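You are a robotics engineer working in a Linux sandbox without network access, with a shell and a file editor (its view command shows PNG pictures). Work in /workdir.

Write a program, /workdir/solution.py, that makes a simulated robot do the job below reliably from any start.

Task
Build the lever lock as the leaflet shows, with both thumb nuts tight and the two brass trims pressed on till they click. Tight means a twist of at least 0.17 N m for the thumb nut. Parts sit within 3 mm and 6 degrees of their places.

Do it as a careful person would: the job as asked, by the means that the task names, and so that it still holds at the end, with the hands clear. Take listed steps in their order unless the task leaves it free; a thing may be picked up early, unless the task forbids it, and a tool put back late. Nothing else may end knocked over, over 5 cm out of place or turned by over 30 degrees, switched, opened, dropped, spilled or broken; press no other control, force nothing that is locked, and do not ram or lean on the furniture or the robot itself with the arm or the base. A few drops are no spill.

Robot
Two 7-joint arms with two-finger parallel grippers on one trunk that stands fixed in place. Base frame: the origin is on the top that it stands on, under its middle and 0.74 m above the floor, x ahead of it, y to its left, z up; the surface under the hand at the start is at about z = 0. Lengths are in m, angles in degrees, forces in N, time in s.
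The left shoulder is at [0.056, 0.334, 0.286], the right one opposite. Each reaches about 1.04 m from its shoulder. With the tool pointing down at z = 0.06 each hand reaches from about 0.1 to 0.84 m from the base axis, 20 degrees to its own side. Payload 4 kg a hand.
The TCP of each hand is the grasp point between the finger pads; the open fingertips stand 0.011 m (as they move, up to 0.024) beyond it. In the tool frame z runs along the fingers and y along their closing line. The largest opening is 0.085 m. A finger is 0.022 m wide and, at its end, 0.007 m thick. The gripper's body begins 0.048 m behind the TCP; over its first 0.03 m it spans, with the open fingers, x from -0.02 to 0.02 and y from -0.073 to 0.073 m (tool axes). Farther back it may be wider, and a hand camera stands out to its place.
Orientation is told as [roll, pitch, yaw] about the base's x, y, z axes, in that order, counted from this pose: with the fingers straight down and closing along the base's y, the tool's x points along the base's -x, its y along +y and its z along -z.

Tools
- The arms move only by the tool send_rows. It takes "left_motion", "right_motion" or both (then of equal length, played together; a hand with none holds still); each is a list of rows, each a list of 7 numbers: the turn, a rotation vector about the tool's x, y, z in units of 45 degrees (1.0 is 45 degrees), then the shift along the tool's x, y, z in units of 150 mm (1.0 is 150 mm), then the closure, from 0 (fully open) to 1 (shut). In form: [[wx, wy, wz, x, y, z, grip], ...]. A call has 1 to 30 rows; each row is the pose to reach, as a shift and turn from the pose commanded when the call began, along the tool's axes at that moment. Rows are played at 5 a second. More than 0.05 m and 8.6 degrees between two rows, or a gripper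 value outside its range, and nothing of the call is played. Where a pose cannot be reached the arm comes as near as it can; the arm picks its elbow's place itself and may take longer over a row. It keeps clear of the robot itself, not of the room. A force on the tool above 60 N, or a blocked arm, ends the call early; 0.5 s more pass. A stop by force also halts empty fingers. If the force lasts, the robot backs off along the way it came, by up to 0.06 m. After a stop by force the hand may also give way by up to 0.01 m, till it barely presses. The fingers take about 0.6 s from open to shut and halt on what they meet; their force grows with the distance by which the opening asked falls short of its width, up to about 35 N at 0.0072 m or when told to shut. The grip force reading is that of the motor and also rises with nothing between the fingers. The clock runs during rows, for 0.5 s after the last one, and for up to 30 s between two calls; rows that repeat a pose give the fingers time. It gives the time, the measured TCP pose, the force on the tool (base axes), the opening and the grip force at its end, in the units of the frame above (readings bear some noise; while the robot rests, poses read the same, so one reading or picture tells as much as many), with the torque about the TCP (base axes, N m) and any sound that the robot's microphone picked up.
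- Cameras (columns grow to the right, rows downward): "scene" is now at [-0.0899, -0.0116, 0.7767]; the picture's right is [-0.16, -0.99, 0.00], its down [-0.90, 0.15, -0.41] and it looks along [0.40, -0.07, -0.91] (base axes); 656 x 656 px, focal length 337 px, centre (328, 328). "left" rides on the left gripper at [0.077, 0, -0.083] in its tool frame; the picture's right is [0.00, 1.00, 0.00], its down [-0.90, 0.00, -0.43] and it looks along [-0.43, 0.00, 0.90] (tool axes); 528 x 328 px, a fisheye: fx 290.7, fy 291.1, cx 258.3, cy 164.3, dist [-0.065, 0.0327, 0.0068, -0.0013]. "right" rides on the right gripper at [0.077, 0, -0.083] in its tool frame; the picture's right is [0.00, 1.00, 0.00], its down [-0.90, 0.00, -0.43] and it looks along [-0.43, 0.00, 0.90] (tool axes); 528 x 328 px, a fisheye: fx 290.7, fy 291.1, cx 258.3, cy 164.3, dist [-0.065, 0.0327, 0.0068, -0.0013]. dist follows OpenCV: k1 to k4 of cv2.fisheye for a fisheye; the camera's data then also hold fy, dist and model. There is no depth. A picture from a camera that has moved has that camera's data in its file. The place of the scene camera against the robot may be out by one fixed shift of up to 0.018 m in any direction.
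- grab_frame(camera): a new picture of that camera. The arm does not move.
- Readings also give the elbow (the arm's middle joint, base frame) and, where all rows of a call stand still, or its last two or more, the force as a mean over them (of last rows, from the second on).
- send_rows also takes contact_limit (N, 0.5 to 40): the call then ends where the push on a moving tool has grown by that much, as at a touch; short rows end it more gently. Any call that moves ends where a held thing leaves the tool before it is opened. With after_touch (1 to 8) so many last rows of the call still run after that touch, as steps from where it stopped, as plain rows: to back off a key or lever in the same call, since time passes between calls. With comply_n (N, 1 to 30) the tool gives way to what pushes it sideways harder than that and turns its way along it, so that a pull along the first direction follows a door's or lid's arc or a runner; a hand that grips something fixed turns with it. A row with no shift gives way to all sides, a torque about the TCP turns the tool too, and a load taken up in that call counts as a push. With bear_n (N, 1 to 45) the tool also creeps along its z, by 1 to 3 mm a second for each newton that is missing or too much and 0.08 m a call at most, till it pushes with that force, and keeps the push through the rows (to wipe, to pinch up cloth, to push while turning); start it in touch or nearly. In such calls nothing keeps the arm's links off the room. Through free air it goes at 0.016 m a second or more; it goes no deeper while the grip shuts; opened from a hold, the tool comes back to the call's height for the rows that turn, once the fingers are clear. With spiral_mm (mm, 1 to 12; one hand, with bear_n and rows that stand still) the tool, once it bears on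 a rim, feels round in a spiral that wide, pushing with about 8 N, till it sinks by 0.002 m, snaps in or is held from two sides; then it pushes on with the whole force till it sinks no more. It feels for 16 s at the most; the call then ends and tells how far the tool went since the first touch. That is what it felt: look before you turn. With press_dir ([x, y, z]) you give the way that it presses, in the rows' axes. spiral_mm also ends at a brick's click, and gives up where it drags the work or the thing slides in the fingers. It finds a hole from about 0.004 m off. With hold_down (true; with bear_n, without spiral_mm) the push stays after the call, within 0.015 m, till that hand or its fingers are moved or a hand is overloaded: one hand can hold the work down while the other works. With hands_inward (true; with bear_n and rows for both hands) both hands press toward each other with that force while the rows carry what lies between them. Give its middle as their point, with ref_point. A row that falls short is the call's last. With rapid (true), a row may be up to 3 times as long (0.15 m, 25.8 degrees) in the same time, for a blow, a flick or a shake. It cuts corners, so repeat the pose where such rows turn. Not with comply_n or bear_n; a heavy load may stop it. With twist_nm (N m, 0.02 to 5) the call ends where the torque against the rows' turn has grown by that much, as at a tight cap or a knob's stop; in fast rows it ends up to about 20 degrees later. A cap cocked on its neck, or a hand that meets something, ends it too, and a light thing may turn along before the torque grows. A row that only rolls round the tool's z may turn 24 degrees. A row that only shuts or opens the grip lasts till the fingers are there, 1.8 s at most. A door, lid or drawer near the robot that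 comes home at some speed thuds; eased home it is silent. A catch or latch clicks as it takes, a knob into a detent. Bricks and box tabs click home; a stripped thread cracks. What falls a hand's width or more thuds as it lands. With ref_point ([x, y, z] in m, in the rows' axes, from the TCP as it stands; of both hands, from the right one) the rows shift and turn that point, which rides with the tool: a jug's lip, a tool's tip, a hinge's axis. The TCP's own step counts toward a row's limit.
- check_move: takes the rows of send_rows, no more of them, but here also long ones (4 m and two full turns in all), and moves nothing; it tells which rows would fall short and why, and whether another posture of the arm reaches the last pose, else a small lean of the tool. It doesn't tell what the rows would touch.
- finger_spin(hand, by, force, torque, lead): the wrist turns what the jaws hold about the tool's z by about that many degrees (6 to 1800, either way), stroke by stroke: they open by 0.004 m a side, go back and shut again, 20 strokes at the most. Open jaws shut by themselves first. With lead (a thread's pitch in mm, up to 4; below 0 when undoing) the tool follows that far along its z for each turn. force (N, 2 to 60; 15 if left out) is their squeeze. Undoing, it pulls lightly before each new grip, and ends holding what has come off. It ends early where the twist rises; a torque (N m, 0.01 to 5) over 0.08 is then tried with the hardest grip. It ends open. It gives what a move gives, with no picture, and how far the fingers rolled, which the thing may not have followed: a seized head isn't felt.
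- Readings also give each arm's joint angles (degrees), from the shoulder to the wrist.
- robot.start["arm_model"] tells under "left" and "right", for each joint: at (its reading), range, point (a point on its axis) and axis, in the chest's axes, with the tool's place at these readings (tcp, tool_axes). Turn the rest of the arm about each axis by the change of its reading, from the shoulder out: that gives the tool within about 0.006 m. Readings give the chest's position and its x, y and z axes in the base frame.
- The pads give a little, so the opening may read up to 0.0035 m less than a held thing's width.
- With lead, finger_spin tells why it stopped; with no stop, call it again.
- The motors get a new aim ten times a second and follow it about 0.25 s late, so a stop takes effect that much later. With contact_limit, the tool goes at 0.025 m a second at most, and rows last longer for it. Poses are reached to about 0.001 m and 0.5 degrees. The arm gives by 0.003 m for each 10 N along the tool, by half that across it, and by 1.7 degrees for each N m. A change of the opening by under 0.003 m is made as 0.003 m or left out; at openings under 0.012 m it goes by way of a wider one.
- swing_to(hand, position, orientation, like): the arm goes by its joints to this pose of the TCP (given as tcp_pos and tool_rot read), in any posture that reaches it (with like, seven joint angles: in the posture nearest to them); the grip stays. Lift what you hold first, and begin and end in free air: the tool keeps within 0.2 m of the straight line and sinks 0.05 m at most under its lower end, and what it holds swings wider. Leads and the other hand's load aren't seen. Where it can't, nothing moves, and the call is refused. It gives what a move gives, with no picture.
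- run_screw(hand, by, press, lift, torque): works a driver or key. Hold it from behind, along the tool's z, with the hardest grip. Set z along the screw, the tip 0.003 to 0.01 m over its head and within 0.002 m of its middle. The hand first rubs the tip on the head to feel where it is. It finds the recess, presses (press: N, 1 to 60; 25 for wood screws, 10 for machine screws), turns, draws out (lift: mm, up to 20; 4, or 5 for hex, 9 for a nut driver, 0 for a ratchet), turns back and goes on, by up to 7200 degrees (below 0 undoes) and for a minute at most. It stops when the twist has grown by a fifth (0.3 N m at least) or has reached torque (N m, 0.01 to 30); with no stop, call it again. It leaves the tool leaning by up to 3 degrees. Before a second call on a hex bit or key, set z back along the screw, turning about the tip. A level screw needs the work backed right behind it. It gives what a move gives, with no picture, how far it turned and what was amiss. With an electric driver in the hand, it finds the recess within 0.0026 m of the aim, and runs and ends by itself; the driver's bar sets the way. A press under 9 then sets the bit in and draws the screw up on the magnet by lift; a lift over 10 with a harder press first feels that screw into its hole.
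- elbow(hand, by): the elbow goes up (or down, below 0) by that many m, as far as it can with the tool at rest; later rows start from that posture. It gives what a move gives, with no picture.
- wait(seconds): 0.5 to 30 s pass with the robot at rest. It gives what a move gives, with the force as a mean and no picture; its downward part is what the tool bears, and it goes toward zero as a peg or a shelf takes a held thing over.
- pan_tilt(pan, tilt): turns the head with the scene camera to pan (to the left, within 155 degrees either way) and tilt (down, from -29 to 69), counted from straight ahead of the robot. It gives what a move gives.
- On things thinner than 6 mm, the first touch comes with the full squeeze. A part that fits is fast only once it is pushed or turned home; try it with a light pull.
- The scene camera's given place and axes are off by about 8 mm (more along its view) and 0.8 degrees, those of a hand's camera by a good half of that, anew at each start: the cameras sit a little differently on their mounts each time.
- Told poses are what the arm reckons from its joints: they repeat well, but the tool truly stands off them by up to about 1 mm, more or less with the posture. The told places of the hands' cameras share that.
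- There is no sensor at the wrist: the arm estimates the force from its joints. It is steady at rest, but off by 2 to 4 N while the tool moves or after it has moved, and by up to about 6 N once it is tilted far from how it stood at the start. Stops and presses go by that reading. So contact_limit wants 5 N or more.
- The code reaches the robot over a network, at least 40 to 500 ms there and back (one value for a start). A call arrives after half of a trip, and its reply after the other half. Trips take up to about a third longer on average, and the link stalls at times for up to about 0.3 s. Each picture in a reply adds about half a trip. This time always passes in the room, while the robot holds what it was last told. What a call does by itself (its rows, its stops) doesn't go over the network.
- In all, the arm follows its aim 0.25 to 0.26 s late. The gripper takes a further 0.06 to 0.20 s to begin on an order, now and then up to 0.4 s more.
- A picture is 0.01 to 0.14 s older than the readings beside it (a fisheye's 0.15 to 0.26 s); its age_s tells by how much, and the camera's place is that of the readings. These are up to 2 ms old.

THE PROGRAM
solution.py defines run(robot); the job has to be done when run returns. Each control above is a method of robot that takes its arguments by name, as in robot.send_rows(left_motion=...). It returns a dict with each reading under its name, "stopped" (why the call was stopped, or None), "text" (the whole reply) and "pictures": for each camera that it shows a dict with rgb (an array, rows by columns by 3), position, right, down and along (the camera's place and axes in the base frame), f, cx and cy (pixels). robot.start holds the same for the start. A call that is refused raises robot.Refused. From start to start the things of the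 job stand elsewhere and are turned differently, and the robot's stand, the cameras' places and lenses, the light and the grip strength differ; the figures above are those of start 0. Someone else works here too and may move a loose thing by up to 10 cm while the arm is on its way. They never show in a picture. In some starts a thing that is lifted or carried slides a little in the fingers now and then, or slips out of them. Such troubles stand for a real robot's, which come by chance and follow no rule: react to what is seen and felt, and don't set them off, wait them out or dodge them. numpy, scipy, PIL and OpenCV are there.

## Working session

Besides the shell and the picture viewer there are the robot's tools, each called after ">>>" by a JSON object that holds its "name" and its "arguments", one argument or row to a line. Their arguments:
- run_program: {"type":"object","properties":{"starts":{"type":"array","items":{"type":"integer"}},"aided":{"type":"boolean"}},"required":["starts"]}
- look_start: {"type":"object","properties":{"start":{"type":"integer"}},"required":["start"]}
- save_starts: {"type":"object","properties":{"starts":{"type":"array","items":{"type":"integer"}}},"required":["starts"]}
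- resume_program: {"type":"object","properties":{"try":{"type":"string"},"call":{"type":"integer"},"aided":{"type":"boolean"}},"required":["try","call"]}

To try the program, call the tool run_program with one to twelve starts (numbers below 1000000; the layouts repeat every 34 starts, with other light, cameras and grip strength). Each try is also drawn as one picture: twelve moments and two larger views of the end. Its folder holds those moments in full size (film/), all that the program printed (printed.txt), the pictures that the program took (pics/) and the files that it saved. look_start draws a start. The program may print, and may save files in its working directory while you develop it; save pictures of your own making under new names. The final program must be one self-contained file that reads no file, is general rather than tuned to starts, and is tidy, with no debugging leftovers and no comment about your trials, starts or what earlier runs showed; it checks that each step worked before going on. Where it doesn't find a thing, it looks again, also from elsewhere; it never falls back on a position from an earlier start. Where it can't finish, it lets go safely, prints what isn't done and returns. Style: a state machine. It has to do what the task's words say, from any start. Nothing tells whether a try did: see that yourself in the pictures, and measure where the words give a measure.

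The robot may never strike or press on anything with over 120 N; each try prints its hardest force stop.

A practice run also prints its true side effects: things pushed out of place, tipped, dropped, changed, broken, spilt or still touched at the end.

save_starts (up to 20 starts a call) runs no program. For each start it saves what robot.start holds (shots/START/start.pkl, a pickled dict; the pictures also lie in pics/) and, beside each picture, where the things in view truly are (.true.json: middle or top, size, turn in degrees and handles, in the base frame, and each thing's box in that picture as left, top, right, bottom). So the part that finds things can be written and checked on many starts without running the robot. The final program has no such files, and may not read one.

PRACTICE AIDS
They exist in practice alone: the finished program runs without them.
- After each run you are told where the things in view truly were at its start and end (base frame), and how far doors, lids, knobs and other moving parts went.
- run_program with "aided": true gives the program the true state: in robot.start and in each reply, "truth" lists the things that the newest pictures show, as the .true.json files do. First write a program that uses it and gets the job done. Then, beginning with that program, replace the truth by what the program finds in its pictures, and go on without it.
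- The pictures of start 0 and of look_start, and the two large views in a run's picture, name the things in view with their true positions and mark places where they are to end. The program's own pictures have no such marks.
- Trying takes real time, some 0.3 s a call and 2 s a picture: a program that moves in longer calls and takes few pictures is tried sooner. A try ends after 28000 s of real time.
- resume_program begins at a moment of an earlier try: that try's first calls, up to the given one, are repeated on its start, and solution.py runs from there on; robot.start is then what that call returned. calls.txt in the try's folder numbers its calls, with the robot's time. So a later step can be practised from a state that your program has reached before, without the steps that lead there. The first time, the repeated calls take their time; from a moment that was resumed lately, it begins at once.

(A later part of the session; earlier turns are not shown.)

```bash
cd /workdir; cat src/40_finding.py
```

```text
# ----------------------------------------------------------------------------------------------
# Finding things in pictures
# ----------------------------------------------------------------------------------------------

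def case_guesses(picture):
    """Poses at which the picture may show the case, the likeliest first."""
    tiles = np.array(list(itertools.product(range(-100, 900, 130), range(-900, 950, 130), [0])), float)
    tiles = tiles[picture.inside(picture.project(tiles), 10)]
    found = [match(picture, CASE_OUTLINE, [planar(*tile, yaw) for yaw in range(0, 180, 6)], 75)[0] for tile in tiles]
    guesses = []
    for _, pose in sorted(found, key=lambda item: -item[0])[:5]:
        for flip in (0, 180):
            near = match(picture, CASE, [pose @ turn(z=flip + yaw) for yaw in (-3, 0, 3)], 12)[0][1]
            near = fit([picture], CASE, near, [10, 10, 3, 0, 0, 10])
            guesses.append((agreement(picture, CASE, near) + 0.15 * paper_behind(picture, near), near))
    return sorted(guesses, key=lambda item: -item[0])


def paper_behind(picture, case):
    """How bright the picture is where the leaflet stands behind a case in this pose, from 0 to 1."""
    x, z = np.meshgrid(np.linspace(-180, 180, 19), np.linspace(10, 150, 8))
    pixels = picture.project(apply(case, np.dstack([x, LEAFLET_FOOT + z * np.tan(LEAFLET_SLOPE), z])))
    return float(np.median(picture.sample(pixels).min(2))) / 255


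def locate(picture, shape, poses, radius, tint=None, others=(), step=10.0, tries=3):
    """The likeliest few poses of a thing that lies within `radius` of one of these, which are `step` degrees apart."""
    found = []
    for score, pose in match(picture, shape, poses, radius, tint)[:tries]:
        if score < 0.45 and len(poses) > 1 and tint is not None:
            break
        middle = apply(pose, shape.points.mean(0))
        about = [planar(*middle, yaw) @ shift(*-middle) @ pose for yaw in np.array([-0.4, -0.2, 0, 0.2, 0.4]) * step]
        pose = match(picture, shape, about, 6, tint)[0][1] if step else pose
        found.append(fit([picture], shape, pose, [2, 2, 0, 0, 0, 3], shift(*middle), others))
    return found


def large_things(picture, shape):
    """Poses at which a large flat thing may lie anywhere in the picture."""
    rough = match(picture.levelled(2.5), shape, [planar(*picture.eye[:2], 0, yaw) for yaw in range(0, 360, 5)], 330)
    return [locate(picture, shape, [pose @ turn(z=flip) for flip in (0, 180)], 20, step=8, tries=1)[0] for _, pose in rough[:2]]


def patches(picture, colour, taken=0):
    """Points on the bench where the picture shows patches of this colour outside the `taken` pixels, the clearest first."""
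    thinnest = np.ones([int({"coil": 3, "steel": 7}.get(colour, 4) / picture.grain) + 1] * 2)
    smooth = cv2.GaussianBlur(cv2.morphologyEx(picture.tint(colour) * (1 - taken), cv2.MORPH_OPEN, thinnest), (0, 0), 3 / picture.grain)
    rows, columns = np.nonzero((smooth == cv2.dilate(smooth, np.ones((5, 5)))) & (smooth > 0.25))
    order = np.argsort(-smooth[rows, columns])
    points = picture.on_plane(np.c_[columns, rows][order].astype(float), 12)
    return spaced(points[length(points - picture.eye) < 480], 18)


def lying_keys(picture, heights):
    """Points at which the picture may show the key lying flat at one of these heights, the likeliest first."""
    poses = [planar(*picture.eye[:2], z, yaw) @ rest for z in heights for rest in KEY.rests for yaw in range(0, 360, 8)]
    return spaced([apply(pose, KEY.middle) for _, pose in match(picture.levelled(1.5), KEY.shape, poses, 200)], 25)


def meet(pictures, kind, pose, radius):
    """Slides the part over each picture and puts it where the lines of sight meet; gives a score and that pose."""
    middle, scores, points = apply(pose, kind.shape.points.mean(0)), [], []
    for picture in pictures:
        score, moved = (match(picture, kind.shape, [pose], radius, picture.tint(kind.colour)) or [(0, pose)])[0]
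        scores.append(score)
        points.append(middle + (moved - pose)[:3, 3])
    rays = unit(np.array(points) - [picture.eye for picture in pictures])
    across = 1.002 * np.eye(3) - rays[:, None] * rays[..., None]
    point = np.linalg.solve(across.sum(0), np.einsum("nij,nj->i", across, points))
    miss = length(np.einsum("nij,nj->ni", across, point - points)).max()
    return np.mean(scores) - 0.04 * max(0, miss - 1), shift(*(point - middle)) @ pose


def attitudes(pictures, kind, point, radius, count):
    """The likeliest poses of a part that lies anyhow near the point: each on one of its sides, and tilted to fit best."""
    sides = [planar(*point, yaw) @ side @ shift(*-kind.middle) for side in kind.sides
             for yaw in np.arange(0, 360 / (kind.turns if abs(side[2, 2]) > 0.9 else 1), np.clip(400 / kind.radius, 8, 20))]
    begun = []
    for _, pose in sorted((meet(pictures, kind, pose, radius) for pose in sides), key=lambda item: -item[0]):
        if len(begun) < count and all(apart(pose @ twin, old)[1] > 35 for old in begun for twin in kind.twins):
            begun.append(pose)
            best = meet(pictures, kind, pose, 5)
            for angle, axis in itertools.product((22, 14, 8), np.eye(3)):
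                tilted = (best[1] @ kind.turned(*axis * way) for way in (angle, -angle))
                best = max(best, *(meet(pictures, kind, pose, 4) for pose in tilted), key=lambda item: item[0])
            yield pose, best[1]


def settled(kind, pose, relief):
    """The pose near this one in which the part lies lowest on the relief."""
    middle = apply(pose, kind.middle)
    tilts = Rotation.from_rotvec(grid(np.arange(-12, 13), np.arange(-12, 13), 0), degrees=True)
    points = (apply(pose, kind.shape.points[::2]) - middle) @ tilts.as_matrix().transpose(0, 2, 1)
    sinks = relief.headroom(points * (0.93, 0.93, 1) + middle)
    best = np.argmax(sinks - 0.3 * tilts.magnitude())
    return shift(*middle - sinks[best] * UP) @ turn(*tilts[best].as_rotvec(degrees=True)) @ shift(*-middle) @ pose


def likeness(picture, kind, pose, others=()):
    """How well the picture bears out a part in this pose, by its edges and its colour: 0 to 1."""
    shown = picture.shows(apply(pose, kind.shape.points[::4]), others).mean()
    edges = agreement(picture, kind.shape, pose, others)
    if kind in BOARDS:
        top = np.dstack(np.meshgrid(*np.linspace(kind.shape.low, kind.shape.high, 12)[1:-1, :2].T, BOARD))
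        red, _, blue = np.moveaxis(picture.sample(picture.project(apply(pose, top))), 2, 0)
        edges *= np.interp(np.mean(red > 1.25 * blue), (0.2, 0.5), (0.5, 1.05))
    if shown < 0.3 or kind.colour is None:
        return (1.5 if kind is KEY else 1.3) * edges * min(1.0, 0.2 + shown)
    body, tint = picture.silhouette(kind.shape, pose), picture.tint(kind.colour)
    rim = int(2 * picture.focal[0] / length(pose[:3, 3] - picture.eye)) + 1
    around = cv2.dilate(body, None, iterations=2 * rim) > cv2.dilate(body, None, iterations=rim // 2)
    colour = tint[body > 0].mean() - (0.5 if kind is FOLLOWER else 1) * tint[around].mean()
    return float(colour if kind is SPRING else (edges + colour) / 2) * min(1.0, 0.2 + shown)


def mottling(picture, pose):
    """How unevenly the top of a nut in this pose is lit; 0 if that face is not in sight."""
    points = np.concatenate([np.c_[arc(0, 0, radius), np.full(36, 13)] for radius in np.linspace(5, 9.2, 7)])
    points = points[picture.shows(apply(pose, points), [(NUT.shape, pose)])]
    if len(points) < 100:
        return 0.0
    light = np.log(picture.sample(picture.project(apply(pose, points))).mean(1) + 20)
    x, y, _ = points.T
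    terms = np.c_[np.ones(len(x)), x, y, x * x - y * y, x * y]
    return np.std(light - terms @ np.linalg.lstsq(terms, light, rcond=None)[0])


def evidence(pictures, kind, pose, others):
    """How well the pictures bear out a part in this pose. Either way up a nut has much the same outline, but its top is plain."""
    worth = np.mean([likeness(picture, kind, pose, others) for picture in pictures])
    if kind is NUT and len(pictures) > 1 and tilt_of(pose) < 45:
        worth -= np.interp(max(mottling(picture, pose) for picture in pictures), (0.012, 0.035), (0, 0.25))
    return worth


def see_case(picture, guess, radius, others=(), shape=CASE):
    """The case's pose in the picture, sought within `radius` of the guess, and how well it fits."""
    if radius:
        yaws = np.arange(-(radius // 6), radius // 6 + 1) * 2
        guess = match(picture, CASE, [guess @ turn(z=yaw) for yaw in yaws], radius)[0][1]
    for spread in ([5, 5, 3, 0.5, 0.5, 3], [2, 2, 1, 0.3, 0.3, 1]):
        guess = fit([picture], shape, guess, spread, others=others)
    return guess, agreement(picture, shape, guess, others)


def see_spindle(picture, pose):
    """How far the knob is turned from this pose, by the outline of its square spindle's tip; and a weight for that.

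    The spindle mirrors its surroundings, so it is fitted both in one colour and in one for each face in sight."""
    near, head = (cv2.dilate(picture.silhouette(shape, pose), None, iterations=margin)
                  for shape, margin in ((KNOB_SPINDLE, 4), (KNOB_HEAD, 2)))
    pixels, colours, axis = np.argwhere(near > head)[:, ::-1], picture.image[near > head], pose[:3, 2]
    if not picture.shows(apply(pose, [(0, 0, 0), (0, 0, 3)]), [(KNOB_HEAD, pose)]).all():
        return 0.0, 0.0

    def misfit(values, faces):
        tip = apply(pose @ turn(z=values[0]), KNOB_SPINDLE.solids[0][0][0])
        tip = np.roll(tip, 1 - np.argmin(length(tip - picture.eye)), 0)[:3]
        corners = picture.project(np.r_[tip[:1] + 10 * axis, tip, tip[:0:-1] + 10 * axis]) + values[1:3]
        normals = unit(corners[1:] - corners[[0, 1, 2, 3, 2]])[:, ::-1] * (-1, 1)
        beyond = pixels @ normals.T - np.sum(corners[1:] * normals, 1)
        body = 1 + np.tanh(values[3] - beyond[:, :4].max(1))
        terms = np.c_[np.ones(len(pixels)), pixels - corners[2], body, body * np.tanh(beyond[:, 4])][:, :3 + faces]
        return (colours - terms @ np.linalg.lstsq(terms, colours, rcond=None)[0]).ravel()

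    solve = functools.partial(least_squares, misfit, x_scale=[5, 1, 1, 1], loss="soft_l1", f_scale=2, max_nfev=15)
    plain, faced = (min((solve([yaw, 0, 0, 0], args=[faces]) for yaw in (-30, -8, 8, 30)), key=lambda result: result.cost)
                    for faces in (1, 2))
    doubt = np.abs([plain.fun, faced.fun]).mean() / np.abs(colours - np.median(colours, 0)).mean()
    weight = min(1.5, (0.23 * unit(picture.eye - pose[:3, 3]) @ axis / doubt) ** 2)
    return wrap(plain.x[0] + wrap(faced.x[0] - plain.x[0], 90) / 2, 90), weight


def see_held(picture, kind, held, trust):
    """The pose, in the tool's axes, of a part that was last known to be held in the given one; and how well it fits.

    A pose to which it may have slid must fit better by `trust`. The key shows too little of itself to tell."""
    grip, before = picture.tool @ shift(z=tip_depth(picture.opening) - 5), picture.tool @ held
    guesses = [before] if kind is KEY else [before, *slides(picture, kind.shape, before, grip)]
    fits = [fit([picture], kind.shape, guess, [1, 0.4, 0.7, 0.5, 1, 2], grip) for guess in guesses]
    worths = [likeness(picture, kind, pose) + trust * (rank == 0) for rank, pose in enumerate(fits)]
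    note("held", np.array(worths))
    pose = fits[np.argmax(worths)]
    if kind is KNOB:
        pose = pose @ turn(z=yaw_of(inverse(pose) @ before))
    return inverse(picture.tool) @ pose, max(worths)


class Part:
    """A part as it was last seen, from where, and how sure that sighting is.

    One that has `strayed` need not rest in its usual way; `views` are the close pictures taken of it where it lies."""

    def __init__(self, kind, pose, worth=1.0, eye=None, strayed=False):
        self.kind, self.pose, self.worth, self.strayed, self.views = kind, pose, worth, strayed, []
        self.eye = self.middle + 200 * UP if eye is None else eye

    @property
    def distance(self):
        return length(self.eye - self.middle)

    def seated(self, height):
        """The pose on the same line of sight in which the part rests at this height."""
        ray = self.eye - self.middle
        return shift(*ray * (height - apply(self.pose, self.kind.shape.points)[:, 2].min()) / ray[2]) @ self.pose

    @property
    def middle(self):
        return apply(self.pose, self.kind.middle)

    @property
    def points(self):
        return apply(self.pose, self.kind.shape.points[::3])

    def covers(self, picture, point):
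        """Whether the picture shows this part where it would show the point."""
        return Delaunay(picture.project(self.points)).find_simplex(picture.project(point)) >= 0

    def overlaps(self, other):
        gap = length(self.middle - other.middle)
        if self.strayed or other.strayed:
            return self.kind is other.kind and gap < self.kind.radius
        if gap > self.kind.radius + other.kind.radius or (self.kind in BOARDS) != (other.kind in BOARDS):
            return False
        return any(np.mean(Delaunay(a.points[:, :2]).find_simplex(b.points[:, :2]) >= 0) > 0.2
                   for a, b in ((self, other), (other, self)))


class Bench:
    """What is known of the bench: the case with the parts fitted so far, the boards and the loose parts."""

    SURE, DOUBTFUL = 0.55, 0.3

    def __init__(self, case, room):
        self.case, self.room = case, room
        self.fitted, self.loose, self.refuted, self.strayed = [], [], [], None

    @property
    def wanted(self):
        return BOARDS + [kind for kind, _ in STEPS[len(self.fitted):]]

    def of_kind(self, *kinds):
        return [part for part in self.loose if part.kind in kinds]

    def missing(self):
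        """The kinds of which not all parts have been seen for sure."""
        sure = [part.kind for part in self.loose if part.worth > self.SURE]
        return [kind for kind in dict.fromkeys(self.wanted) if sure.count(kind) < self.wanted.count(kind)]

    def lock(self):
        """The case and the fitted parts, as shapes with their poses."""
        return [(CASE, self.case), *((kind.shape, pose) for kind, pose in self.fitted_in_place())]

    def fitted_in_place(self):
        return [(kind, self.case @ place) for kind, place in self.fitted]

    def assembly(self):
        return Assembly([(CASE, np.eye(4)), *((kind.shape, place) for kind, place in self.fitted)])

    def spots(self):
        """A grid of points over the part of the bench where parts may lie."""
        spots = apply(self.case, grid(range(-480, 401, 30), range(-330, 391, 30), 8))
        return spots[(self.room.workplace(spots) > 10) & (self.room.robot(spots) > 10)]

    def things(self, without=None):
        """The lock and the loose parts, as shapes with their poses."""
        return self.lock() + [(part.kind.shape, part.pose) for part in self.loose if part is not without]

    def ours(self, points):
        """Which points lie on this kit's share of the bench."""
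        x, y, _ = np.moveaxis(apply(self.room.back, points), -1, 0)
        return (x > -500) & (x < 410) & (y > -365) & (self.room.workplace(points) > -5) & (self.room.robot(points) > 0)

    def in_case(self, points):
        return np.all(np.abs(apply(inverse(self.case), points)[..., :2]) < (85, 73), -1)

    def support(self, kind, eye, point):
        """The heights at which a part seen from the eye in line with the point may rest, the likeliest first."""
        for board in self.of_kind(*BOARDS):
            top, shape = 2 * BOARD if board.kind is LEVER_BOARD and kind in LEVERS else BOARD, board.kind.shape
            share = (top + kind.middle[2] - point[2]) / (eye[2] - point[2])
            local = apply(inverse(board.pose), point + (eye - point) * share)
            inside = min(*(local - shape.low)[:2], *(shape.high - local)[:2])
            if inside > -4:
                return [top] if inside > 4 else [top, 0]
        return [0]

    def share_shown(self, picture, part):
        points = part.points[::5]
        tall = [(other.kind.shape, other.pose) for other in self.of_kind(KEY, KNOB) if other is not part]
        return np.mean(picture.shows(points, [(CASE, self.case), *tall]) & self.room.in_sight(picture.eye, points, picture.balls))

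    def rate(self, picture, kind, pose):
        part = Part(kind, pose, 0.0, picture.eye)
        if self.ours(part.points).mean() > 0.6 and self.in_case(part.points).mean() < 0.3:
            clear = self.room.in_sight(picture.eye, part.points[::5], picture.balls).mean()
            part.worth = likeness(picture, kind, pose, [(CASE, self.case)]) * (1 + clear) / 2
        return part

    def track(self, picture, part):
        """The part as the picture shows it, if it has hardly moved."""
        kind = part.kind
        if kind is KEY and tilt_of(part.pose) < 20 and self.of_kind(KEY_BOARD):
            pose = self.of_kind(KEY_BOARD)[0].pose @ KEY_STAND
            return self.rate(picture, KEY, fit([picture], KEY.shape, pose, [0.5, 0.5, 0, 0, 0, 1]))
        pose = locate(picture, kind.shape, [part.pose], 6, picture.tint(kind.colour), [(CASE, self.case)], step=8 if kind.radius > 30 else 20)[0]
        return self.rate(picture, kind, pose)

    def recognise(self, picture, kind, point):
        """The part of this kind that best explains the patch at the point."""
        found = [Part(kind, np.eye(4), 0.0)]
        for height, (rank, rest) in itertools.product(self.support(kind, picture.eye, point), enumerate(kind.rests)):
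            turns = kind.turns if abs(rest[2, 2]) > 0.99 else 1
            yaws = np.arange(0, 360 / turns, 15 if kind.radius < 25 else 10) if turns < ROUND else [0]
            middle = picture.on_plane(picture.project(point), height + apply(rest, kind.middle)[2])
            poses = [planar(*middle[:2], height, yaw) @ rest for yaw in yaws]
            for pose in locate(picture, kind.shape, poses, kind.radius, picture.tint(kind.colour), [(CASE, self.case)],
                               step=12 * (turns < ROUND), tries=2):
                found.append(self.rate(picture, kind, pose))
                found[-1].worth -= 0.05 * (rank > 0)
        return max(found, key=lambda part: part.worth)

    def measure(self, picture, part):
        """The part as this close picture shows it, together with the earlier ones if it has not moved since."""
        now = self.track(picture, part)
        if part.kind.colour:
            now = max(now, self.recognise(picture, part.kind, part.middle), key=lambda sighting: sighting.worth)
        now.views = [picture, *(part.views if length(now.middle - part.middle) < 6 else [])]
        if len(now.views) > 1:
            now.pose = fit(now.views, part.kind.shape, now.pose, [2, 2, 0, 0, 0, 3], shift(*now.middle), [(CASE, self.case)])
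        return now

    def confirm(self, picture, part):
        """The part, whose pose is well known, as this picture shows it."""
        pose = fit([picture], part.kind.shape, part.pose, [1.5, 1.5, 0, 0, 0, 2], shift(*part.middle), self.lock())
        return Part(part.kind, pose, likeness(picture, part.kind, pose, self.lock()))

    def work_out(self, pictures, kind, point, radius, count=6, without=None):
        """The part that best explains what the pictures show near the point, if it may lie anyhow and on anything."""
        things = self.lock() + [(part.kind.shape, part.pose) for part in self.loose
                                if part.worth > self.SURE and not part.strayed and part is not without]
        relief, found = Relief(point, things), []

        def weigh(pose, at_rest):
            for spread in [[2, 2, 0.3, 0, 0, 4]] if at_rest else [[3, 3, 3, 6, 6, 6]] * 2:
                pose = fit(pictures, kind.shape, pose, spread, shift(*apply(pose, kind.middle)), things)
            if kind is SPRING:
                pose = pose @ kind.turned(x=-np.degrees(np.arctan2(pose[2, 1], pose[2, 2])))
            part = Part(kind, pose, 0.06 * at_rest - 0.04 * (kind.tilt(pose) > 140), pictures[-1].eye, strayed=True)
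            sunk, gap = np.mean(relief.headroom(part.points[:, None]) < -2), relief.headroom(part.points, 1.5)
            part.worth += evidence(pictures, kind, pose, things)
            part.worth -= 0.8 * sunk + np.clip(0.015 * (gap - 2), 0, 0.25) + np.mean(~self.ours(part.points))
            found.append(part)

        def weigh_both(plain, tilted):
            weigh(tilted, False)
            for pose in (plain, found[-1].pose):
                weigh(meet(pictures[:1], kind, settled(kind, pose, relief), 6)[1], True)

        for poses in attitudes(pictures, kind, point, radius, count):
            weigh_both(*poses)
        if kind is KEY:
            weigh_both(*[max(found, key=lambda part: part.worth).pose @ turn(z=180)] * 2)
        return max(found, key=lambda part: part.worth)

    def identify(self, pictures, part):
        """The part as these close pictures show it: as it was thought to lie, or anyhow near there or at a lead.

        The key stands only in a hole, and then shows so little that it is taken to be there until the fingers miss it."""
        kind, pose, lock = part.kind, part.pose, self.lock()
        if kind is KEY and tilt_of(pose) < 45:
            for hole in self.case @ dict(STEPS)[KEY], *(board.pose @ KEY_STAND for board in self.of_kind(KEY_BOARD)):
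                if length((hole - pose)[:2, 3]) < 12 and not self.refutals(standing := Part(KEY, hole, strayed=True)):
                    return standing
            pose = level(pose, pose[2, 3]) @ KEY.rests[0]
        pose = fit(pictures, kind.shape, pose, [2, 2, 0, 0, 0, 4], shift(*apply(pose, kind.middle)), lock)
        found = [Part(kind, pose, evidence(pictures, kind, pose, lock), pictures[-1].eye, strayed=True)]
        for point in spaced([part.middle, *itertools.islice(self.leads(pictures[0], kind), 4)], 25):
            found.append(self.work_out(pictures, kind, point, 22, without=part))
            if max(sighting.worth for sighting in found) > (0.8 if kind is KEY else 0.65):
                break
        note("identify", np.array([sighting.worth for sighting in found]))
        return max(found, key=lambda sighting: sighting.worth - 0.15 * self.refutals(sighting))

    def sits(self, pictures, kind, place):
        """The pose, in the case's axes, in which the pictures show the part in its place; None if they do not."""
        others, found = self.lock(), []
        for picture in pictures:
            case, _ = see_case(picture, self.case, 0, [(kind.shape, self.case @ place)], self.assembly())
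            pose = fit([picture], kind.shape, case @ place, [1.5, 1.5, 0.5, 0.5, 0.5, 3], others=others)
            worth = agreement(picture, kind.shape, pose, others) + likeness(picture, kind, pose, others)
            note("sits", worth, (inverse(case @ place) @ pose)[:3, 3], rotation_vector(inverse(case @ place) @ pose))
            show(picture, [(self.assembly(), case), (kind.shape, pose)])
            found.append((worth, level(inverse(case) @ pose, place[2, 3])))
        worth, pose = max(found, key=lambda item: item[0])
        least = 1.15 if kind in (*LEVERS, *TRIMS, COVER) else 0.75
        return pose if worth > least and np.all(apart(pose, place) < (2.6, 5)) else None

    def leads(self, picture, kind):
        """Points at which the picture may show a part of this kind that has strayed, the likeliest first."""
        if kind is COVER:
            points = [apply(pose, kind.middle) for pose in large_things(picture, kind.shape)]
        elif kind is KEY:
            points = lying_keys(picture, (2, LID + 3))[:6]
        else:
            known = self.fitted_in_place() + [(part.kind, part.pose) for part in self.loose if part.worth > self.SURE]
            alike = {"brass": "yellow", "yellow": "brass"}.get(kind.colour), kind.colour
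            masks = [picture.silhouette(other.shape, pose) for other, pose in known if other.colour and other.colour in alike]
            taken = cv2.dilate(np.max([0 * picture.rgb[..., 0], *masks], 0), None, iterations=3)
            points = patches(picture, kind.colour, taken)
        for point in points:
            ray = picture.on_plane(picture.project(point), np.arange(80.0, 5, -2)[:, None])
            point = ray[np.argmax(np.r_[Relief(point, self.things()).headroom(ray[:-1, None]) < 6, True])]
            if self.ours(point) and self.room.in_sight(picture.eye, point[None], picture.balls) and picture.shows(point[None]):
                yield point

    def search(self, picture, kinds):
        """Adds the parts of these kinds that the picture shows in places not yet accounted for."""
        for kind in kinds:
            if kind is KEY and self.of_kind(KEY_BOARD):
                self.add([self.track(picture, Part(KEY, KEY_STAND))])
            if kind is self.strayed:
                self.add([self.work_out([picture], kind, point, min(kind.radius, 40), 3)
                          for point in itertools.islice(self.leads(picture, kind), 5)])
            if kind.colour is None and kind is not KEY:
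                self.add([self.rate(picture, kind, pose) for pose in large_things(picture, kind.shape)])
        for colour in COLOURS:
            if any(kind.colour == colour for kind in kinds):
                alike = [kind for kind in dict.fromkeys(self.wanted) if kind.colour == colour]
                points = patches(picture, colour)
                points = points[self.ours(points) & ~self.in_case(points) & picture.shows(points, [(CASE, self.case)])]
                for point in points[self.room.in_sight(picture.eye, points, picture.balls)][:12]:
                    sure = [part for part in self.loose if part.worth > self.SURE and part.kind not in BOARDS]
                    if not any(part.covers(picture, point) for part in sure):
                        self.add([self.recognise(picture, kind, point) for kind in alike])

    def add(self, sightings):
        """Keeps the surest sightings that do not overlap, as many of each kind as are wanted."""
        for part in sightings:
            part.strayed = part.kind is self.strayed
        sightings, self.loose = self.loose + sightings, []
        for part in sorted(sightings, key=lambda part: -part.worth):
            room = self.wanted.count(part.kind) > len(self.of_kind(part.kind))
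            if room and part.worth > self.DOUBTFUL + 0.25 * self.refutals(part) and not any(map(part.overlaps, self.loose)):
                self.loose.append(part)

    def refutals(self, part):
        """How often a sighting like this one has proved false."""
        return sum((old.kind, old.strayed) == (part.kind, part.strayed) and length(old.middle - part.middle) < 15
                   for old in self.refuted)

    def replace(self, part, *parts):
        self.loose = [*parts, *(other for other in self.loose if other is not part)]

    def refute(self, part):
        """Forgets a part that is not where it was thought to be."""
        self.replace(part)
        self.refuted.append(part)

    def observe(self, picture, known=None):
        """Checks the known parts that the picture shows, but for the `known` one, and looks for the missing ones."""
        for part in sorted(self.loose, key=lambda part: part.kind not in BOARDS):
            distance = length(part.middle - picture.eye)
            steady = part is known or part.strayed
            if not steady and distance < max(part.distance, 260) and self.share_shown(picture, part) > 0.85:
                now = self.track(picture, part)
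                if now.worth > min(part.worth, self.SURE) and now.distance < part.distance + 40:
                    part.pose, part.worth, part.eye = now.pose, now.worth, now.eye
                elif now.worth < self.DOUBTFUL + 0.1:
                    part.worth = min(part.worth, self.DOUBTFUL + 0.01)
        sought = []
        while kinds := [kind for kind in self.missing() if kind not in sought]:
            self.search(picture, kinds)
            sought += kinds
        for part in self.loose:
            heights = self.support(part.kind, part.eye, part.middle)
            steady = part is known or part.strayed or part.kind in BOARDS
            if not steady and all(length(part.seated(z) - part.pose).max() > 1 for z in heights):
                part.pose = part.seated(heights[0])
```

```bash
cd /workdir; cat src/60_arm.py src/65_views.py
```

```text
# ----------------------------------------------------------------------------------------------
# The robot's controls
# ----------------------------------------------------------------------------------------------

class Arm:
    def __init__(self, cell, side):
        self.cell, self.side = cell, side
        self.limb = Limb(cell.reading["arm_model"][side], np.array(cell.reading["chest position"]))
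        self.aim, self.asked_opening = self.tool, WIDE
        self.mount, self.frames = CAMERA_MOUNT, []
        self.load, self.gripped = NO_LOAD, None
        self.lens = self.picture(cell.reading["pictures"][side])

    def read(self, name):
        return np.array(self.cell.reading[f"{self.side}_{name}"], float)

    @property
    def tool(self):
        pose = shift(*self.read("tcp_pos") * 1000)
        pose[:3, :3] = Rotation.from_euler("xyz", self.read("tool_rot"), degrees=True).as_matrix()
        return pose @ DOWN

    @property
    def opening(self):
        return float(self.read("width")) * 1000

    @property
    def joints(self):
        return self.read("joint angles")

    @property
    def twist(self):
        """The torque round the upright on the hand, in N m: the mean of its reading and of what the arm's give tells."""
        return (self.read("wrist_torque")[2] + yaw_of(self.tool @ inverse(self.aim)) / 1.7) / 2

    @property
    def balls(self):
        return arm_balls(self.limb, self.joints, self.load)

    def play(self, poses, opening=None, **options):
        """Plays one row for each pose, with one opening or one for each; tells why the call was stopped, if it was."""
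        openings = np.broadcast_to(self.asked_opening if opening is None else opening, len(poses))
        self.asked_opening = float(openings[-1])
        steps = [inverse(self.aim) @ pose for pose in poses]
        rows = np.c_[[rotation_vector(step) / 45 for step in steps], [step[:3, 3] / 150 for step in steps],
                     np.clip(1 - openings / WIDE, 0, 1)].tolist()
        reply = self.cell.call("send_rows", **{f"{self.side}_motion": rows}, **options)
        astray = length(self.tool[:3, 3] - poses[-1][:3, 3]) > 15
        if reply["stopped"] and "row's line" in reply["stopped"]:
            way = poses[-1][:3, 3] - self.aim[:3, 3]
            self.aim = between(self.aim, poses[-1], (self.tool[:3, 3] - self.aim[:3, 3]) @ way / (way @ way + 1e-9))
        else:
            self.aim = self.tool if reply["stopped"] or astray else poses[-1]
        self.check_grip(reply)
        return reply["stopped"]

    def check_grip(self, reply):
        if self.gripped and ("left the tool" in (reply["stopped"] or "") or self.opening < 2):
            self.load, self.gripped = NO_LOAD, None
            raise Slipped(f"it slipped out of the {self.side} hand")
        if self.gripped and self.opening < self.gripped - 3.5:
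            self.gripped = self.opening
            raise Trouble(f"it has turned in the {self.side} hand")

    def move(self, target, opening=None, step=45.0, rest=0, **options):
        """Goes straight to the target, `step` mm a row."""
        start, change = self.aim, inverse(self.aim) @ target
        count = int(max(length(change[:3, 3]) / step, length(rotation_vector(change)) / 8)) + 1
        poses = [between(start, target, (row + 1) / count) for row in range(count)] + [target] * rest
        for first in range(0, len(poses), 30):
            stopped = self.play(poses[first:first + 30], opening, **options)
            if stopped:
                return stopped
        return None

    def feel(self, target, step=1.2):
        """Goes gently toward the target, until something stops it twice."""
        for _ in range(2):
            if not self.move(target, step=step, contact_limit=6) or length(self.aim[:3, 3] - target[:3, 3]) < 1.5:
                return

    def open(self, opening=WIDE):
        self.load, self.gripped = NO_LOAD, None
        if opening != self.asked_opening:
            self.play([self.aim] * 3, opening)

    def close_on(self, width):
        """Shuts the fingers; tells whether they met something of this width."""
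        self.play([self.aim] * 3, 0)
        return self.holds(width)

    def holds(self, width):
        return abs(self.opening - width + 0.5) < 2.5

    def swing(self, joints, tool=None):
        """Goes by the joints to this posture; a short swing that is refused is made in rows."""
        tool = self.limb.frames(joints)[2] if tool is None else tool
        angles = Rotation.from_matrix((tool @ DOWN)[:3, :3]).as_euler("xyz", degrees=True)
        try:
            reply = self.cell.call("swing_to", hand=self.side, position=(tool[:3, 3] / 1000).tolist(),
                                   orientation=angles.tolist(), like=joints.tolist())
        except NoWay:
            if np.abs(joints - self.joints).max() > 25:
                raise
            stopped = self.move(tool, step=15, contact_limit=15)
        else:
            stopped = reply["stopped"]
            self.aim = self.tool if stopped else tool
            self.check_grip(reply)
        if stopped or length(self.tool[:3, 3] - tool[:3, 3]) > 15:
            raise Trouble(f"the {self.side} arm was stopped on its way")

    def rise(self):
        above = raised(self.aim, self.load)
        if above[2, 3] > self.aim[2, 3] + 3:
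            self.move(above, step=25)

    def picture(self, frame):
        """The frame as a picture from this hand; the first ones with open fingers also place the camera."""
        if self.opening > WIDE - 0.6 and len(self.frames) < 8:
            mount, worth = measure_mount([*self.frames, frame], self.mount if self.frames else None)
            if worth > 0.62:
                self.mount, self.frames = mount, [*self.frames, frame]
        picture = Picture(frame, self.side, self.tool, self.opening)
        picture.pose = self.tool @ self.mount
        return picture

    def look(self):
        time.sleep(0.3)
        picture = self.picture(self.cell.call("grab_frame", camera=self.side)["pictures"][self.side])
        picture.balls = np.r_[self.balls[:12], self.cell.other(self).balls]
        return picture


class Cell:
    """The robot with both arms, in its room."""

    def __init__(self, robot):
        self.robot, self.reading = robot, robot.start
        self.arms = [Arm(self, side) for side in ("left", "right")]
        self.room, self.sounds = None, set()

    def call(self, name, **arguments):
        try:
            reply = getattr(self.robot, name)(**arguments)
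        except self.robot.Refused as refusal:
            raise NoWay(f"{name} was refused: {refusal}") from None
        if "left_tcp_pos" in reply:
            self.reading = reply
        self.sounds.update(line[6:].strip() for line in reply["text"].splitlines() if line.startswith("heard:"))
        return reply

    def other(self, arm):
        return self.arms[arm is self.arms[0]]

    def travel(self, arm, tools, roomy=False):
        """Takes the hand to the first pose, in a posture from which it can go straight on to the others."""
        path = self.room.stance(arm.limb, tools, roomy)
        if path is None:
            raise NoWay(f"the {arm.side} hand does not reach there")
        arm.rise()
        route = self.room.route(arm.limb, arm.joints, path[0], arm.load)
        if route is None:
            raise NoWay(f"the {arm.side} hand finds no way there")
        stops, swept = route
        self.make_way(self.other(arm), np.concatenate([swept, *(arm_balls(arm.limb, joints) for joints in path)]))
        for joints in stops[:-1]:
            arm.swing(joints)
        arm.swing(stops[-1], tools[0])

    def passes(self, arm, tool):
        """Whether the arm can go straight to this pose from where it is, clear of the room and the other arm."""
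        joints = arm.joints
        for share in np.linspace(0.2, 1, 5):
            joints = arm.limb.solve(joints, between(arm.aim, tool, share))
            balls = arm_balls(arm.limb, joints, arm.load)
            if not arm.limb.easy(joints) or min(self.room.gap(balls), ball_gap(balls, self.other(arm).balls) - 15) < 8:
                return False
        return True

    def bring(self, arm, tools, points, things):
        """Like `travel`, for a hand whose load, with these points, is to stay low over the things on the bench."""
        path = self.room.stance(arm.limb, tools)
        ends = np.array([arm.aim[:3, 3], tools[0][:3, 3]])
        relief = Relief(ends.mean(0), things, length(ends[1] - ends[0]) / 2 + 350)
        route = path and self.room.skim(arm.limb, arm.joints, path[0], arm.load, points, relief)
        if not route:
            note("high carry")
            return self.travel(arm, [raised(tools[0], arm.load), *tools])
        stops, swept = route
        self.make_way(self.other(arm), np.concatenate([swept, *(arm_balls(arm.limb, joints) for joints in path)]))
        arm.move(shift(z=max(0, arm.limb.frames(stops[0])[2][2, 3] - arm.aim[2, 3])) @ arm.aim, step=8)
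        for joints in stops[1:]:
            arm.swing(joints)

    def make_way(self, arm, swept):
        """Parks the arm clear of the swept balls, if it is among them."""
        enough = min(35, ball_gap(arm.balls[:1], swept) - 8)
        if ball_gap(arm.balls, swept) > enough:
            return
        arm.rise()
        spots = []
        for bearing, radius, height in itertools.product(range(-160, 161, 16), (130, 200, 300, 420, 560), (340, 480)):
            joints = self.room.tucked(arm.limb, np.r_[bearing, 20, 0, 90, 0, 70, arm.joints[6]], radius, height)
            balls = arm_balls(arm.limb, joints, arm.load)
            gap = ball_gap(balls, swept)
            if gap > enough and self.room.gap(balls) > 20 and arm.limb.within(joints):
                behind = any(self.room.gap(arm_balls(arm.limb, share)) < 0 for share in np.linspace(joints, [0, *joints[1:]], 12))
                spots.append((np.abs(joints - arm.joints).max() - 0.4 * min(gap, 250) + 150 * behind, joints))
        spots = [joints for _, joints in sorted(spots, key=lambda spot: spot[0])]
        for joints, effort in (*zip(spots[:20], itertools.repeat(0)), *zip(spots[:9:4], itertools.repeat(1000))):
            route = self.room.route(arm.limb, arm.joints, joints, arm.load, self.other(arm).balls, effort)
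            if route:
                for stop in route[0]:
                    arm.swing(stop)
                return
        raise NoWay(f"the {arm.side} arm cannot make way")

    def stand_back(self, point):
        """Takes each arm away from the point and from the other arm, as far as that can be done."""
        for arm in self.arms:
            with contextlib.suppress(NoWay):
                self.make_way(arm, np.r_[[[*point, 200]], self.other(arm).balls[4:] + (0, 0, 0, 60)])


# ----------------------------------------------------------------------------------------------
# Choosing views of the bench
# ----------------------------------------------------------------------------------------------

class Lookout:
    def __init__(self, cell):
        self.cell, self.clear, self.sight, self.screens = cell, {}, None, ()
        for arm in cell.arms:
            lens = arm.lens
            hidden = np.max([lens.silhouette(*finger) for finger in lens.fingers], 0)
            self.clear[arm] = cv2.erode(1 - hidden, np.ones((25, 25), np.uint8), borderValue=0).astype(bool)

    def framed(self, arm, tool, spots):
        """Which spots lie near enough, well inside the picture and beside the fingers."""
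        local, clear = apply(inverse(tool @ arm.mount), spots), self.clear[arm]
        pixels = np.clip(arm.lens.pixels(local).astype(int), 0, np.array(clear.shape[::-1]) - 1)
        return clear[pixels[:, 1], pixels[:, 0]] & (length(local) < self.sight)

    def shown(self, arm, tool, joints, spots):
        """Which of those are hidden neither by the robot nor by a leaflet or the screens."""
        shown = self.framed(arm, tool, spots)
        balls = np.r_[arm_balls(arm.limb, joints)[:12], self.cell.other(arm).balls]
        eye = (tool @ arm.mount)[:3, 3]
        shown[shown] = self.cell.room.in_sight(eye, spots[shown], balls) & ~hidden_by(self.screens, spots[shown], eye)
        return shown

    def views(self, spots, height, avoid=()):
        """Arms and tool poses that show the most spots for the least travel, best first."""
        cells = np.unique(np.round((spots - spots.mean(0))[:, :2] / 90), axis=0) * 90 + spots.mean(0)[:2]
        options = []
        for arm, place, yaw, lean in itertools.product(self.cell.arms, cells, range(0, 360, 30), (-15, 10)):
            ahead = 77 - (height + 83) * np.tan(np.radians(15 + lean))
            tool = tool_at(apply(planar(*place, height, yaw), [ahead, 0, 0]), yaw, lean)
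            joints = arm.limb.sketch(tool)
            eye = (tool @ arm.mount)[:3, 3]
            if 22 < joints[3] < 142 and all(length(eye - other) > 70 for other in avoid):
                cost = 1 + np.abs(joints - arm.joints).max() / 120 + 0.2 * (lean > 0)
                options.append((-self.framed(arm, tool, spots).sum() / cost, len(options), cost, arm, tool))
        heapq.heapify(options)
        while options and options[0][0] < 0:
            _, index, cost, arm, tool = heapq.heappop(options)
            if cost is None:
                yield arm, tool
                continue
            path = self.cell.room.stance(arm.limb, [tool], roomy=True)
            if path:
                crowded = ball_gap(arm_balls(arm.limb, path[0]), self.cell.other(arm).balls) < 35
                count = (self.framed(arm, tool, spots) if crowded else self.shown(arm, tool, path[0], spots)).sum()
                heapq.heappush(options, (-count / (cost + crowded), index, None, arm, tool))

    def look(self, spots, height, avoid=(), sight=450, screens=()):
        """Takes the best picture of the spots from within `sight` of them; gives it with the spots that it shows."""
        self.sight, self.screens = sight, screens
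        for arm, tool in itertools.islice(self.views(spots, height, avoid), 12):
            try:
                self.cell.travel(arm, [tool], roomy=True)
            except NoWay:
                continue
            arm.open()
            return arm.look(), self.shown(arm, arm.tool, arm.joints, spots)
        raise NoWay("no camera gets a view of that place")
```

```bash
cd /workdir; cat src/70_planning.py
```

```text
# ----------------------------------------------------------------------------------------------
# Choosing how to hold a part so that it can be both taken and put in its place
# ----------------------------------------------------------------------------------------------

# Ways to hold a part, as arrays: the tool's poses in the part's axes, the part's widths and the costs.
Holds = collections.namedtuple("Holds", "tools widths costs")
Stand = collections.namedtuple("Stand", "cost tool opening pose")
Plan = collections.namedtuple("Plan", "cost part arm held width take put final")

LEANS = [0, *(sign * lean for lean in (5, 10, 15, 20, *range(28, 180, 8)) for sign in (1, -1))]
STEEPEST = 60.5
STROKE, POKE = 96, 13


def holds_from(rows):
    return Holds(*map(np.array, zip(*rows)))


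@functools.cache
def holds_of(kind, rescue=False):
    """All ways to hold the part; those that have less of it between the pads cost more."""
    rows = []
    for grip, side, lean in itertools.product([*kind.grips, *kind.rescue * rescue], (-90, 90)[:1 + kind.turns % 2], LEANS):
        closing = turn(y=90) if grip.yaw is None else turn(z=grip.yaw)
        tool = shift(*grip.point) @ closing @ tool_at((0, 0, 0), side, lean)
        acrosses = (0, 4, -4, 7.5, -7.5, 9, -9)[:7 if rescue else 5]
        for (rank, share), across in itertools.product(enumerate((1, 0.78, 0.57, 0.42, 0.25)), acrosses):
            if grip.depth * share > 2:
                rows.append((tool @ shift(across, 0, grip.depth * share - tip_depth(grip.width)), grip.width,
                             grip.cost + 0.6 * rank + abs(across) / 5 + 4 * (kind is KNOB and lean < -10)))
    return holds_from(rows)


def way_out(tool):
    """The steepest direction in which the pads slide off what they hold."""
    return unit(UP - tool[:3, 1] * tool[2, 1])


def backed(tool, distance):
    return shift(*way_out(tool) * distance) @ tool


def swung(start, end):
    """The shortest turn from one direction to another."""
    return turn(*unit(np.cross(start, end) + (1e-9, 0, 0)) * np.degrees(np.arccos(np.clip(start @ end, -1, 1))))


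def load_of(kind, held):
    """Balls round a part that is held in this pose of the tool's axes."""
    box = np.array(list(itertools.product(*np.linspace(kind.shape.points.min(0), kind.shape.points.max(0), 3).T)))
    return np.c_[apply(held, box), np.full(len(box), 4)]


@functools.cache
def outer_faces(kind):
    """The faces of the part's hull, each as its normal divided by its distance from the centre of mass."""
    planes = np.unique(ConvexHull(kind.shape.points - kind.shape.centre).equations.round(3), axis=0)
    return planes[:, :3] / -planes[:, 3:]


def tumbles(kind, tool, width, tried):
    """Ways to let go of a part that is held so: the directions in its axes that point down, the heights and the costs.

    What counts most is how near to a good rest the part will topple. Directions near the `tried` ones cost more."""
    good = np.array([-(rest @ twin)[2, :3] for rest in kind.rests[:None if kind in (KEY, KNOB) else 1] for twin in kind.twins])
    slants = [(turn(z=yaw) @ turn(y=slant))[:3, 2] for slant in (25, 42, 55) for yaw in range(0, 360, 45)]
    downs = np.r_[[good[np.argmax(good @ tool[:3, 2])]], np.array([UP, *slants]) @ tool[:3, :3].T]
    faces, landed = outer_faces(kind), downs[:, None] + 0.13 * np.r_[np.eye(3), -np.eye(3)]
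    for _ in range(6):
        landed = unit(faces[np.argmax(landed @ faces.T, -1)])
    part, hand = ((points @ downs.T).max(0) for points in (kind.shape.points, apply(tool, hand_corners(width + 10))))
    heights, upright = np.maximum(0, 0.8 + hand - part), downs @ tool[:3, 2]
    costs = 12 * np.arccos(np.clip((landed @ good.T).max(-1), -1, 1)).mean(1) + 2 * np.arccos(np.clip((downs @ good.T).max(1), -1, 1))
    costs += 4 * sum(downs @ old > 0.96 for old in tried)
    usable = (upright > 0.52) & (np.ptp(kind.shape.points @ downs.T, axis=0) < 100)
    return downs, heights, np.where(usable, costs + heights / 3 + 2 * (1 - upright), np.inf)


def strokes(nut, tool):
    """The poses between which the tool turns to run the nut down."""
    return [about(nut, share * STROKE) @ tool for share in (-0.5, 0, 0.5)]


class Site:
    """A pose at which a part is to be taken or put, among the things round it.

    At its `seat` in the lock a steep slant costs more, and a nut needs room for the hand's strokes.
    Only the holds with the indices `among` are thought of. In a tight spot the fingers may come down `askew`,
    opened wider, and turn the part by that angle as they shut. Their closing line may slope by the sine `roll`.
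    Tool poses near the `failed` ones cost more."""

    def __init__(self, room, kind, pose, things, holds, failed, seat=False, among=slice(None), askew=0, roll=0.6):
        self.room, self.kind, self.pose, self.holds, self.failed, self.seat = room, kind, pose, holds, failed, seat
        self.around, self.owns = Relief(apply(pose, kind.middle), things), {}
        self.wider, pose = round(26 * np.tan(np.radians(abs(askew)))), about(pose @ shift(*kind.middle), askew) @ pose
        self.poses, self.known, self.unreached = pose @ np.array(kind.twins), {}, set()
        slants = np.full((len(holds.costs), len(self.poses)), np.inf)
        if not askew or self.around.headroom(apply(pose, 0.8 * kind.shape.points + 0.2 * kind.middle)) > 0:
            slants[among] = self._slants(self.poses @ holds.tools[among, None], holds.widths[among, None] + self.wider, roll)
        self.costs = slants / 12 + (np.maximum(slants - 20, 0) / 6 if seat else 0) + np.sqrt(abs(askew)) / 2
        self.floors = self.costs.min(1)
        self.fingers = functools.cache(self._fingers)

    def _own_room(self, points, way=UP):
        """How far the points could go on against this direction before one of them meets the part itself."""
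        key = tuple(np.round(way * 30))
        if key not in self.owns:
            frame = shift(z=300) @ swung(way, UP) @ shift(*-apply(self.pose, self.kind.middle))
            self.owns[key] = frame, Relief(frame[:3, 3] * 0, [(self.kind.shape, frame @ self.pose)])
        frame, relief = self.owns[key]
        return relief.headroom(apply(frame, points))

    def _slants(self, tools, widths, roll):
        """How much each of these tool poses slants, the closing line's slope counted in; infinite where it is of no use."""
        slants, slopes = np.degrees(np.arccos(np.clip(-tools[..., 2, 2], -1, 1))), np.abs(tools[..., 2, 1])
        usable = (slants <= STEEPEST) & (slopes < roll)
        for width in np.unique(widths):
            some = usable & (widths == width)
            points = hand_corners(width + 1.5) @ tools[some][:, :3, :3].transpose(0, 2, 1) + tools[some][:, None, :3, 3]
            usable[some] = (self.around.headroom(points) > 0) & ((self._own_room(points) > 0) | (slopes[some] > 0.03))
        return np.where(usable, slants + 20 * slopes, np.inf)

    def _fingers(self, hold, twin):
        """The cost of the cramped room that the fingers have here, and how far to open them; None if they have none."""
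        tool, width = self.poses[twin] @ self.holds.tools[hold], self.holds.widths[hold] + self.wider
        way = way_out(tool)
        if self._own_room(apply(tool, hand_points(width + 1.5)), way) < 0:
            return None
        for cost, spare, margin in ((0, 10, 3), (0.3, 6, 2.5), (0.8, 4.5, 1.5), (1.6, 4, 0.5), (3, 3, 0), (6, 1, 0)):
            points = apply(tool, hand_points(width - self.wider, width + spare))
            swept = points + np.arange(0, 61 if way[2] < 0.999 else 1, 10)[:, None, None] * way
            if self.around.headroom(swept, margin).min() > 0.4 and self._own_room(points[-2 * len(FINGER_BODY.points):], way) > 0:
                if self.room.clearance(points[::7]) > margin:
                    cost += sum(3 for old in self.failed if np.all(apart(old, tool) < (8, 12)))
                    return cost, max(width + max(spare, 3), 12.5)
        return None

    def reached(self, arm, stand):
        """Whether the arm can come down to this stand."""
        tool = stand.tool
        attitude = arm.side, *np.round(tool[:3, :3] * 20).ravel()
        if attitude not in self.unreached:
            turns = strokes(stand.pose, tool) if self.seat and self.kind is NUT else []
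            way = [backed(tool, 45), tool] if abs(tool[2, 1]) > 0.05 else [tool]
            if self.room.stance(arm.limb, [raised(way[0], load_of(self.kind, inverse(tool) @ stand.pose)), *way, *turns]):
                return True
        self.unreached.add(attitude)
        return False

    def stand(self, arm, hold):
        """The best way for this arm to stand here with the hold of this index; None if there is none."""
        if (arm.side, hold) not in self.known:
            options = []
            for twin in np.flatnonzero(np.isfinite(self.costs[hold])):
                tool = self.poses[twin] @ self.holds.tools[hold]
                bend = arm.limb.bend(tool)
                room = self.fingers(hold, twin) if 22 < bend < 146 else None
                if room:
                    roll = abs(arm.limb.sketch(tool)[6])
                    ease = max(0, 45 - bend) / 15 + max(0, bend - 135) / 10 + roll / 400 + max(0, roll - 150) / 8
                    ease += max(0, 280 - length(tool[:2, 3] - arm.limb.shoulder[:2] * (1, -1))) / 100
                    options.append(Stand(room[0] + ease + self.costs[hold, twin], tool, room[1], self.poses[twin]))
            options.sort(key=lambda option: option.cost)
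            self.known[arm.side, hold] = next((option for option in options if self.reached(arm, option)), None)
        return self.known[arm.side, hold]

    def handy(self, arms):
        """Indices of the holds that can be used here, as far as the tool's attitude tells."""
        holds, found = np.argsort(self.holds.costs + self.floors)[:np.isfinite(self.floors).sum()], set()
        attitudes = list(map(tuple, np.round(self.holds.tools[holds, :3, :3], 2).reshape(-1, 9)))
        for hold, attitude in zip(holds, attitudes):
            if attitude not in found and any(self.stand(arm, hold) for arm in arms):
                found.add(attitude)
        return holds[[attitude in found for attitude in attitudes]]


def best_plan(arms, part, here, there, limit=np.inf):
    """The cheapest way under the limit for one arm to bring the part from one site to the other, or None."""
    best, holds = None, here.holds
    floors = holds.costs + here.floors + there.floors
    for hold in np.argsort(floors):
        if floors[hold] >= limit:
            break
        for arm in arms:
            put = there.stand(arm, hold)
            take = put and here.stand(arm, hold)
            if take and holds.costs[hold] + take.cost + put.cost < limit:
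                limit = holds.costs[hold] + take.cost + put.cost
                best = Plan(limit, part, arm, inverse(holds.tools[hold]), holds.widths[hold], take, put, there.seat)
    return best


class Planner:
    def __init__(self, bench):
        self.bench, self.failed, self.tumbled = bench, [], []

    def site(self, part, pose, holds=None, **options):
        return Site(self.bench.room, part.kind, pose, self.bench.things(part), holds or holds_of(part.kind), self.failed, **options)

    def free_spots(self, part):
        """Places on the bench where the part can be set down, those with most room and nearest the case first."""
        spots = apply(self.bench.case, grid(range(-400, 341, 30), range(-280, 181, 30), 0))
        things = [apply(self.bench.case, CASE.points[::5]), *(other.points for other in self.bench.loose if other is not part)]
        room = self.bench.room
        gaps = np.min([cdist(spots[:, :2], np.concatenate(things)[:, :2]).min(1), room.workplace(spots),
                       room.robot(spots + 100 * UP) - 40], 0) - part.kind.radius
        covered = np.any([Delaunay(points[:, :2]).find_simplex(spots[:, :2]) >= 0 for points in things], 0)
        costs = length(spots - self.bench.case[:3, 3]) - 5 * np.minimum(gaps, 50)
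        return spaced((spots[index] for index in np.argsort(costs) if gaps[index] > 12 and not covered[index]), 80)

    def stops(self, part, spot):
        """The poses in which the part can rest at this spot."""
        return [planar(*spot, yaw) @ rest for rest in part.kind.rests
                for yaw in range(0, 360 // (part.kind.turns if abs(rest[2, 2]) > 0.99 else 1), 45)]

    def plan(self, arms, parts, goal):
        """How to bring one of the parts to the goal, or else to a stop on the way; None if there is no way."""
        first = parts[0]
        if first.strayed and first.kind not in (KEY, KNOB) and first.kind.tilt(first.pose) > 12:
            return self.rescue(arms, first)
        there = self.site(first, goal, seat=True)
        best = self._cheapest(arms, [(part, self.site(part, part.pose)) for part in parts], there)
        if not best or best.take.opening < best.width + 3.5:
            skews = [(part, self.site(part, part.pose, askew=askew)) for askew in (12, -12, 24, -24, 36, -36)
                     for part in parts if part.kind.turns < ROUND or 10 < tilt_of(part.pose) < 170]
            best = self._cheapest(arms, skews, there, best)
        return best or self.rescue(arms, first)

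    def _cheapest(self, arms, heres, there, best=None):
        for part, here in heres:
            best = best_plan(arms, part, here, there, best.cost if best else np.inf) or best
        if best and (best.cost < 10 or len(heres) > 2):
            return best
        puts, limit = there.handy(arms), best.cost - 3 if best else np.inf
        for part, here in heres:
            takes = here.handy(arms)
            for count, spot in enumerate(self.free_spots(part)[:8] if len(takes) and len(puts) else []):
                if best and count > 2 - len(heres):
                    break
                for stop in self.stops(part, spot):
                    second = best_plan(arms, part, self.site(part, stop, among=puts), there, limit)
                    first = second and best_plan(arms, part, here, self.site(part, stop, among=takes), limit - second.cost)
                    if first:
                        best, limit = first, first.cost + second.cost - 1
        return best

    def stand(self, plan, pose, **options):
        """The stand for the plan's arm and hold with the part in this pose; None if there is none."""
        holds = holds_from([(inverse(plan.held), plan.width, 0)])
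        return self.site(plan.part, pose, holds, **options).stand(plan.arm, 0)

    def rescue(self, arms, part):
        """How to take a part that lies badly and to let it go at a free spot, as near to upright as can be; or None."""
        holds, best, tried = holds_of(part.kind, rescue=True), None, set()
        ends = functools.cache(lambda hold: tumbles(part.kind, holds.tools[hold], holds.widths[hold], self.tumbled)[2].min())
        for askew in (0, 15, -15, 30, -30):
            here = self.site(part, part.pose, holds, askew=askew)
            floors = {hold: holds.costs[hold] + here.floors[hold] + ends(hold) for hold in np.flatnonzero(np.isfinite(here.floors))}
            for hold, arm in itertools.product(sorted(floors, key=floors.get), arms):
                limit, attitude = best.cost if best else np.inf, (arm.side, *np.round(holds.tools[hold, :3, :3], 2).ravel())
                if floors[hold] >= limit or len(tried) > (8 if best else 40):
                    break
                take = attitude not in tried and here.stand(arm, hold)
                if take and holds.costs[hold] + take.cost + ends(hold) < limit:
                    tried.add(attitude)
                    best = self.way_down(Plan(holds.costs[hold] + take.cost, part, arm, inverse(holds.tools[hold]),
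                                              holds.widths[hold], take, None, False), limit) or best
        return best

    def way_down(self, plan, limit=np.inf):
        """The plan changed so that it lets the held part go on the bench; None if that cannot be done under the limit."""
        kind, spots = plan.part.kind, self.free_spots(plan.part)[:6]
        for down, height, cost in sorted(zip(*tumbles(kind, inverse(plan.held), plan.width, self.tumbled)), key=lambda way: way[2]):
            for spot in spots if plan.cost + cost < limit else []:
                poses = (planar(*spot[:2], height, yaw) @ kind.resting(swung(down, -UP)) for yaw in range(0, 360, 45))
                if stands := [stand for pose in poses if (stand := self.stand(plan, pose, roll=0.85))]:
                    return plan._replace(cost=plan.cost + cost, put=min(stands, key=lambda stand: stand.cost), final=False)
        return None

    def pokes(self, arms, part):
        """Arms and tool poses that have both fingertips on a fitted part, beside its hole; the best first."""
        top = *part.kind.middle[:2], part.kind.shape.high[2] + 1
        holds = holds_from([(tool_at(top, yaw, lean) @ shift(-11 * np.sign(lean), 0, -tip_depth(POKE)), POKE, 0)
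                            for yaw in range(0, 360 // part.kind.turns, 30) for lean in LEANS[:11]])
        site = self.site(part, part.pose, holds)
        options = [(stand.cost + rank - tilt_of(stand.tool) / 4, arm, stand.tool) for rank, arm in enumerate(arms)
                   for hold in range(len(holds.costs)) if (stand := site.stand(arm, hold))]
        if not options:
            raise NoWay("no hand gets there to press")
        return [option[1:] for option in sorted(options, key=lambda option: option[0])]
```

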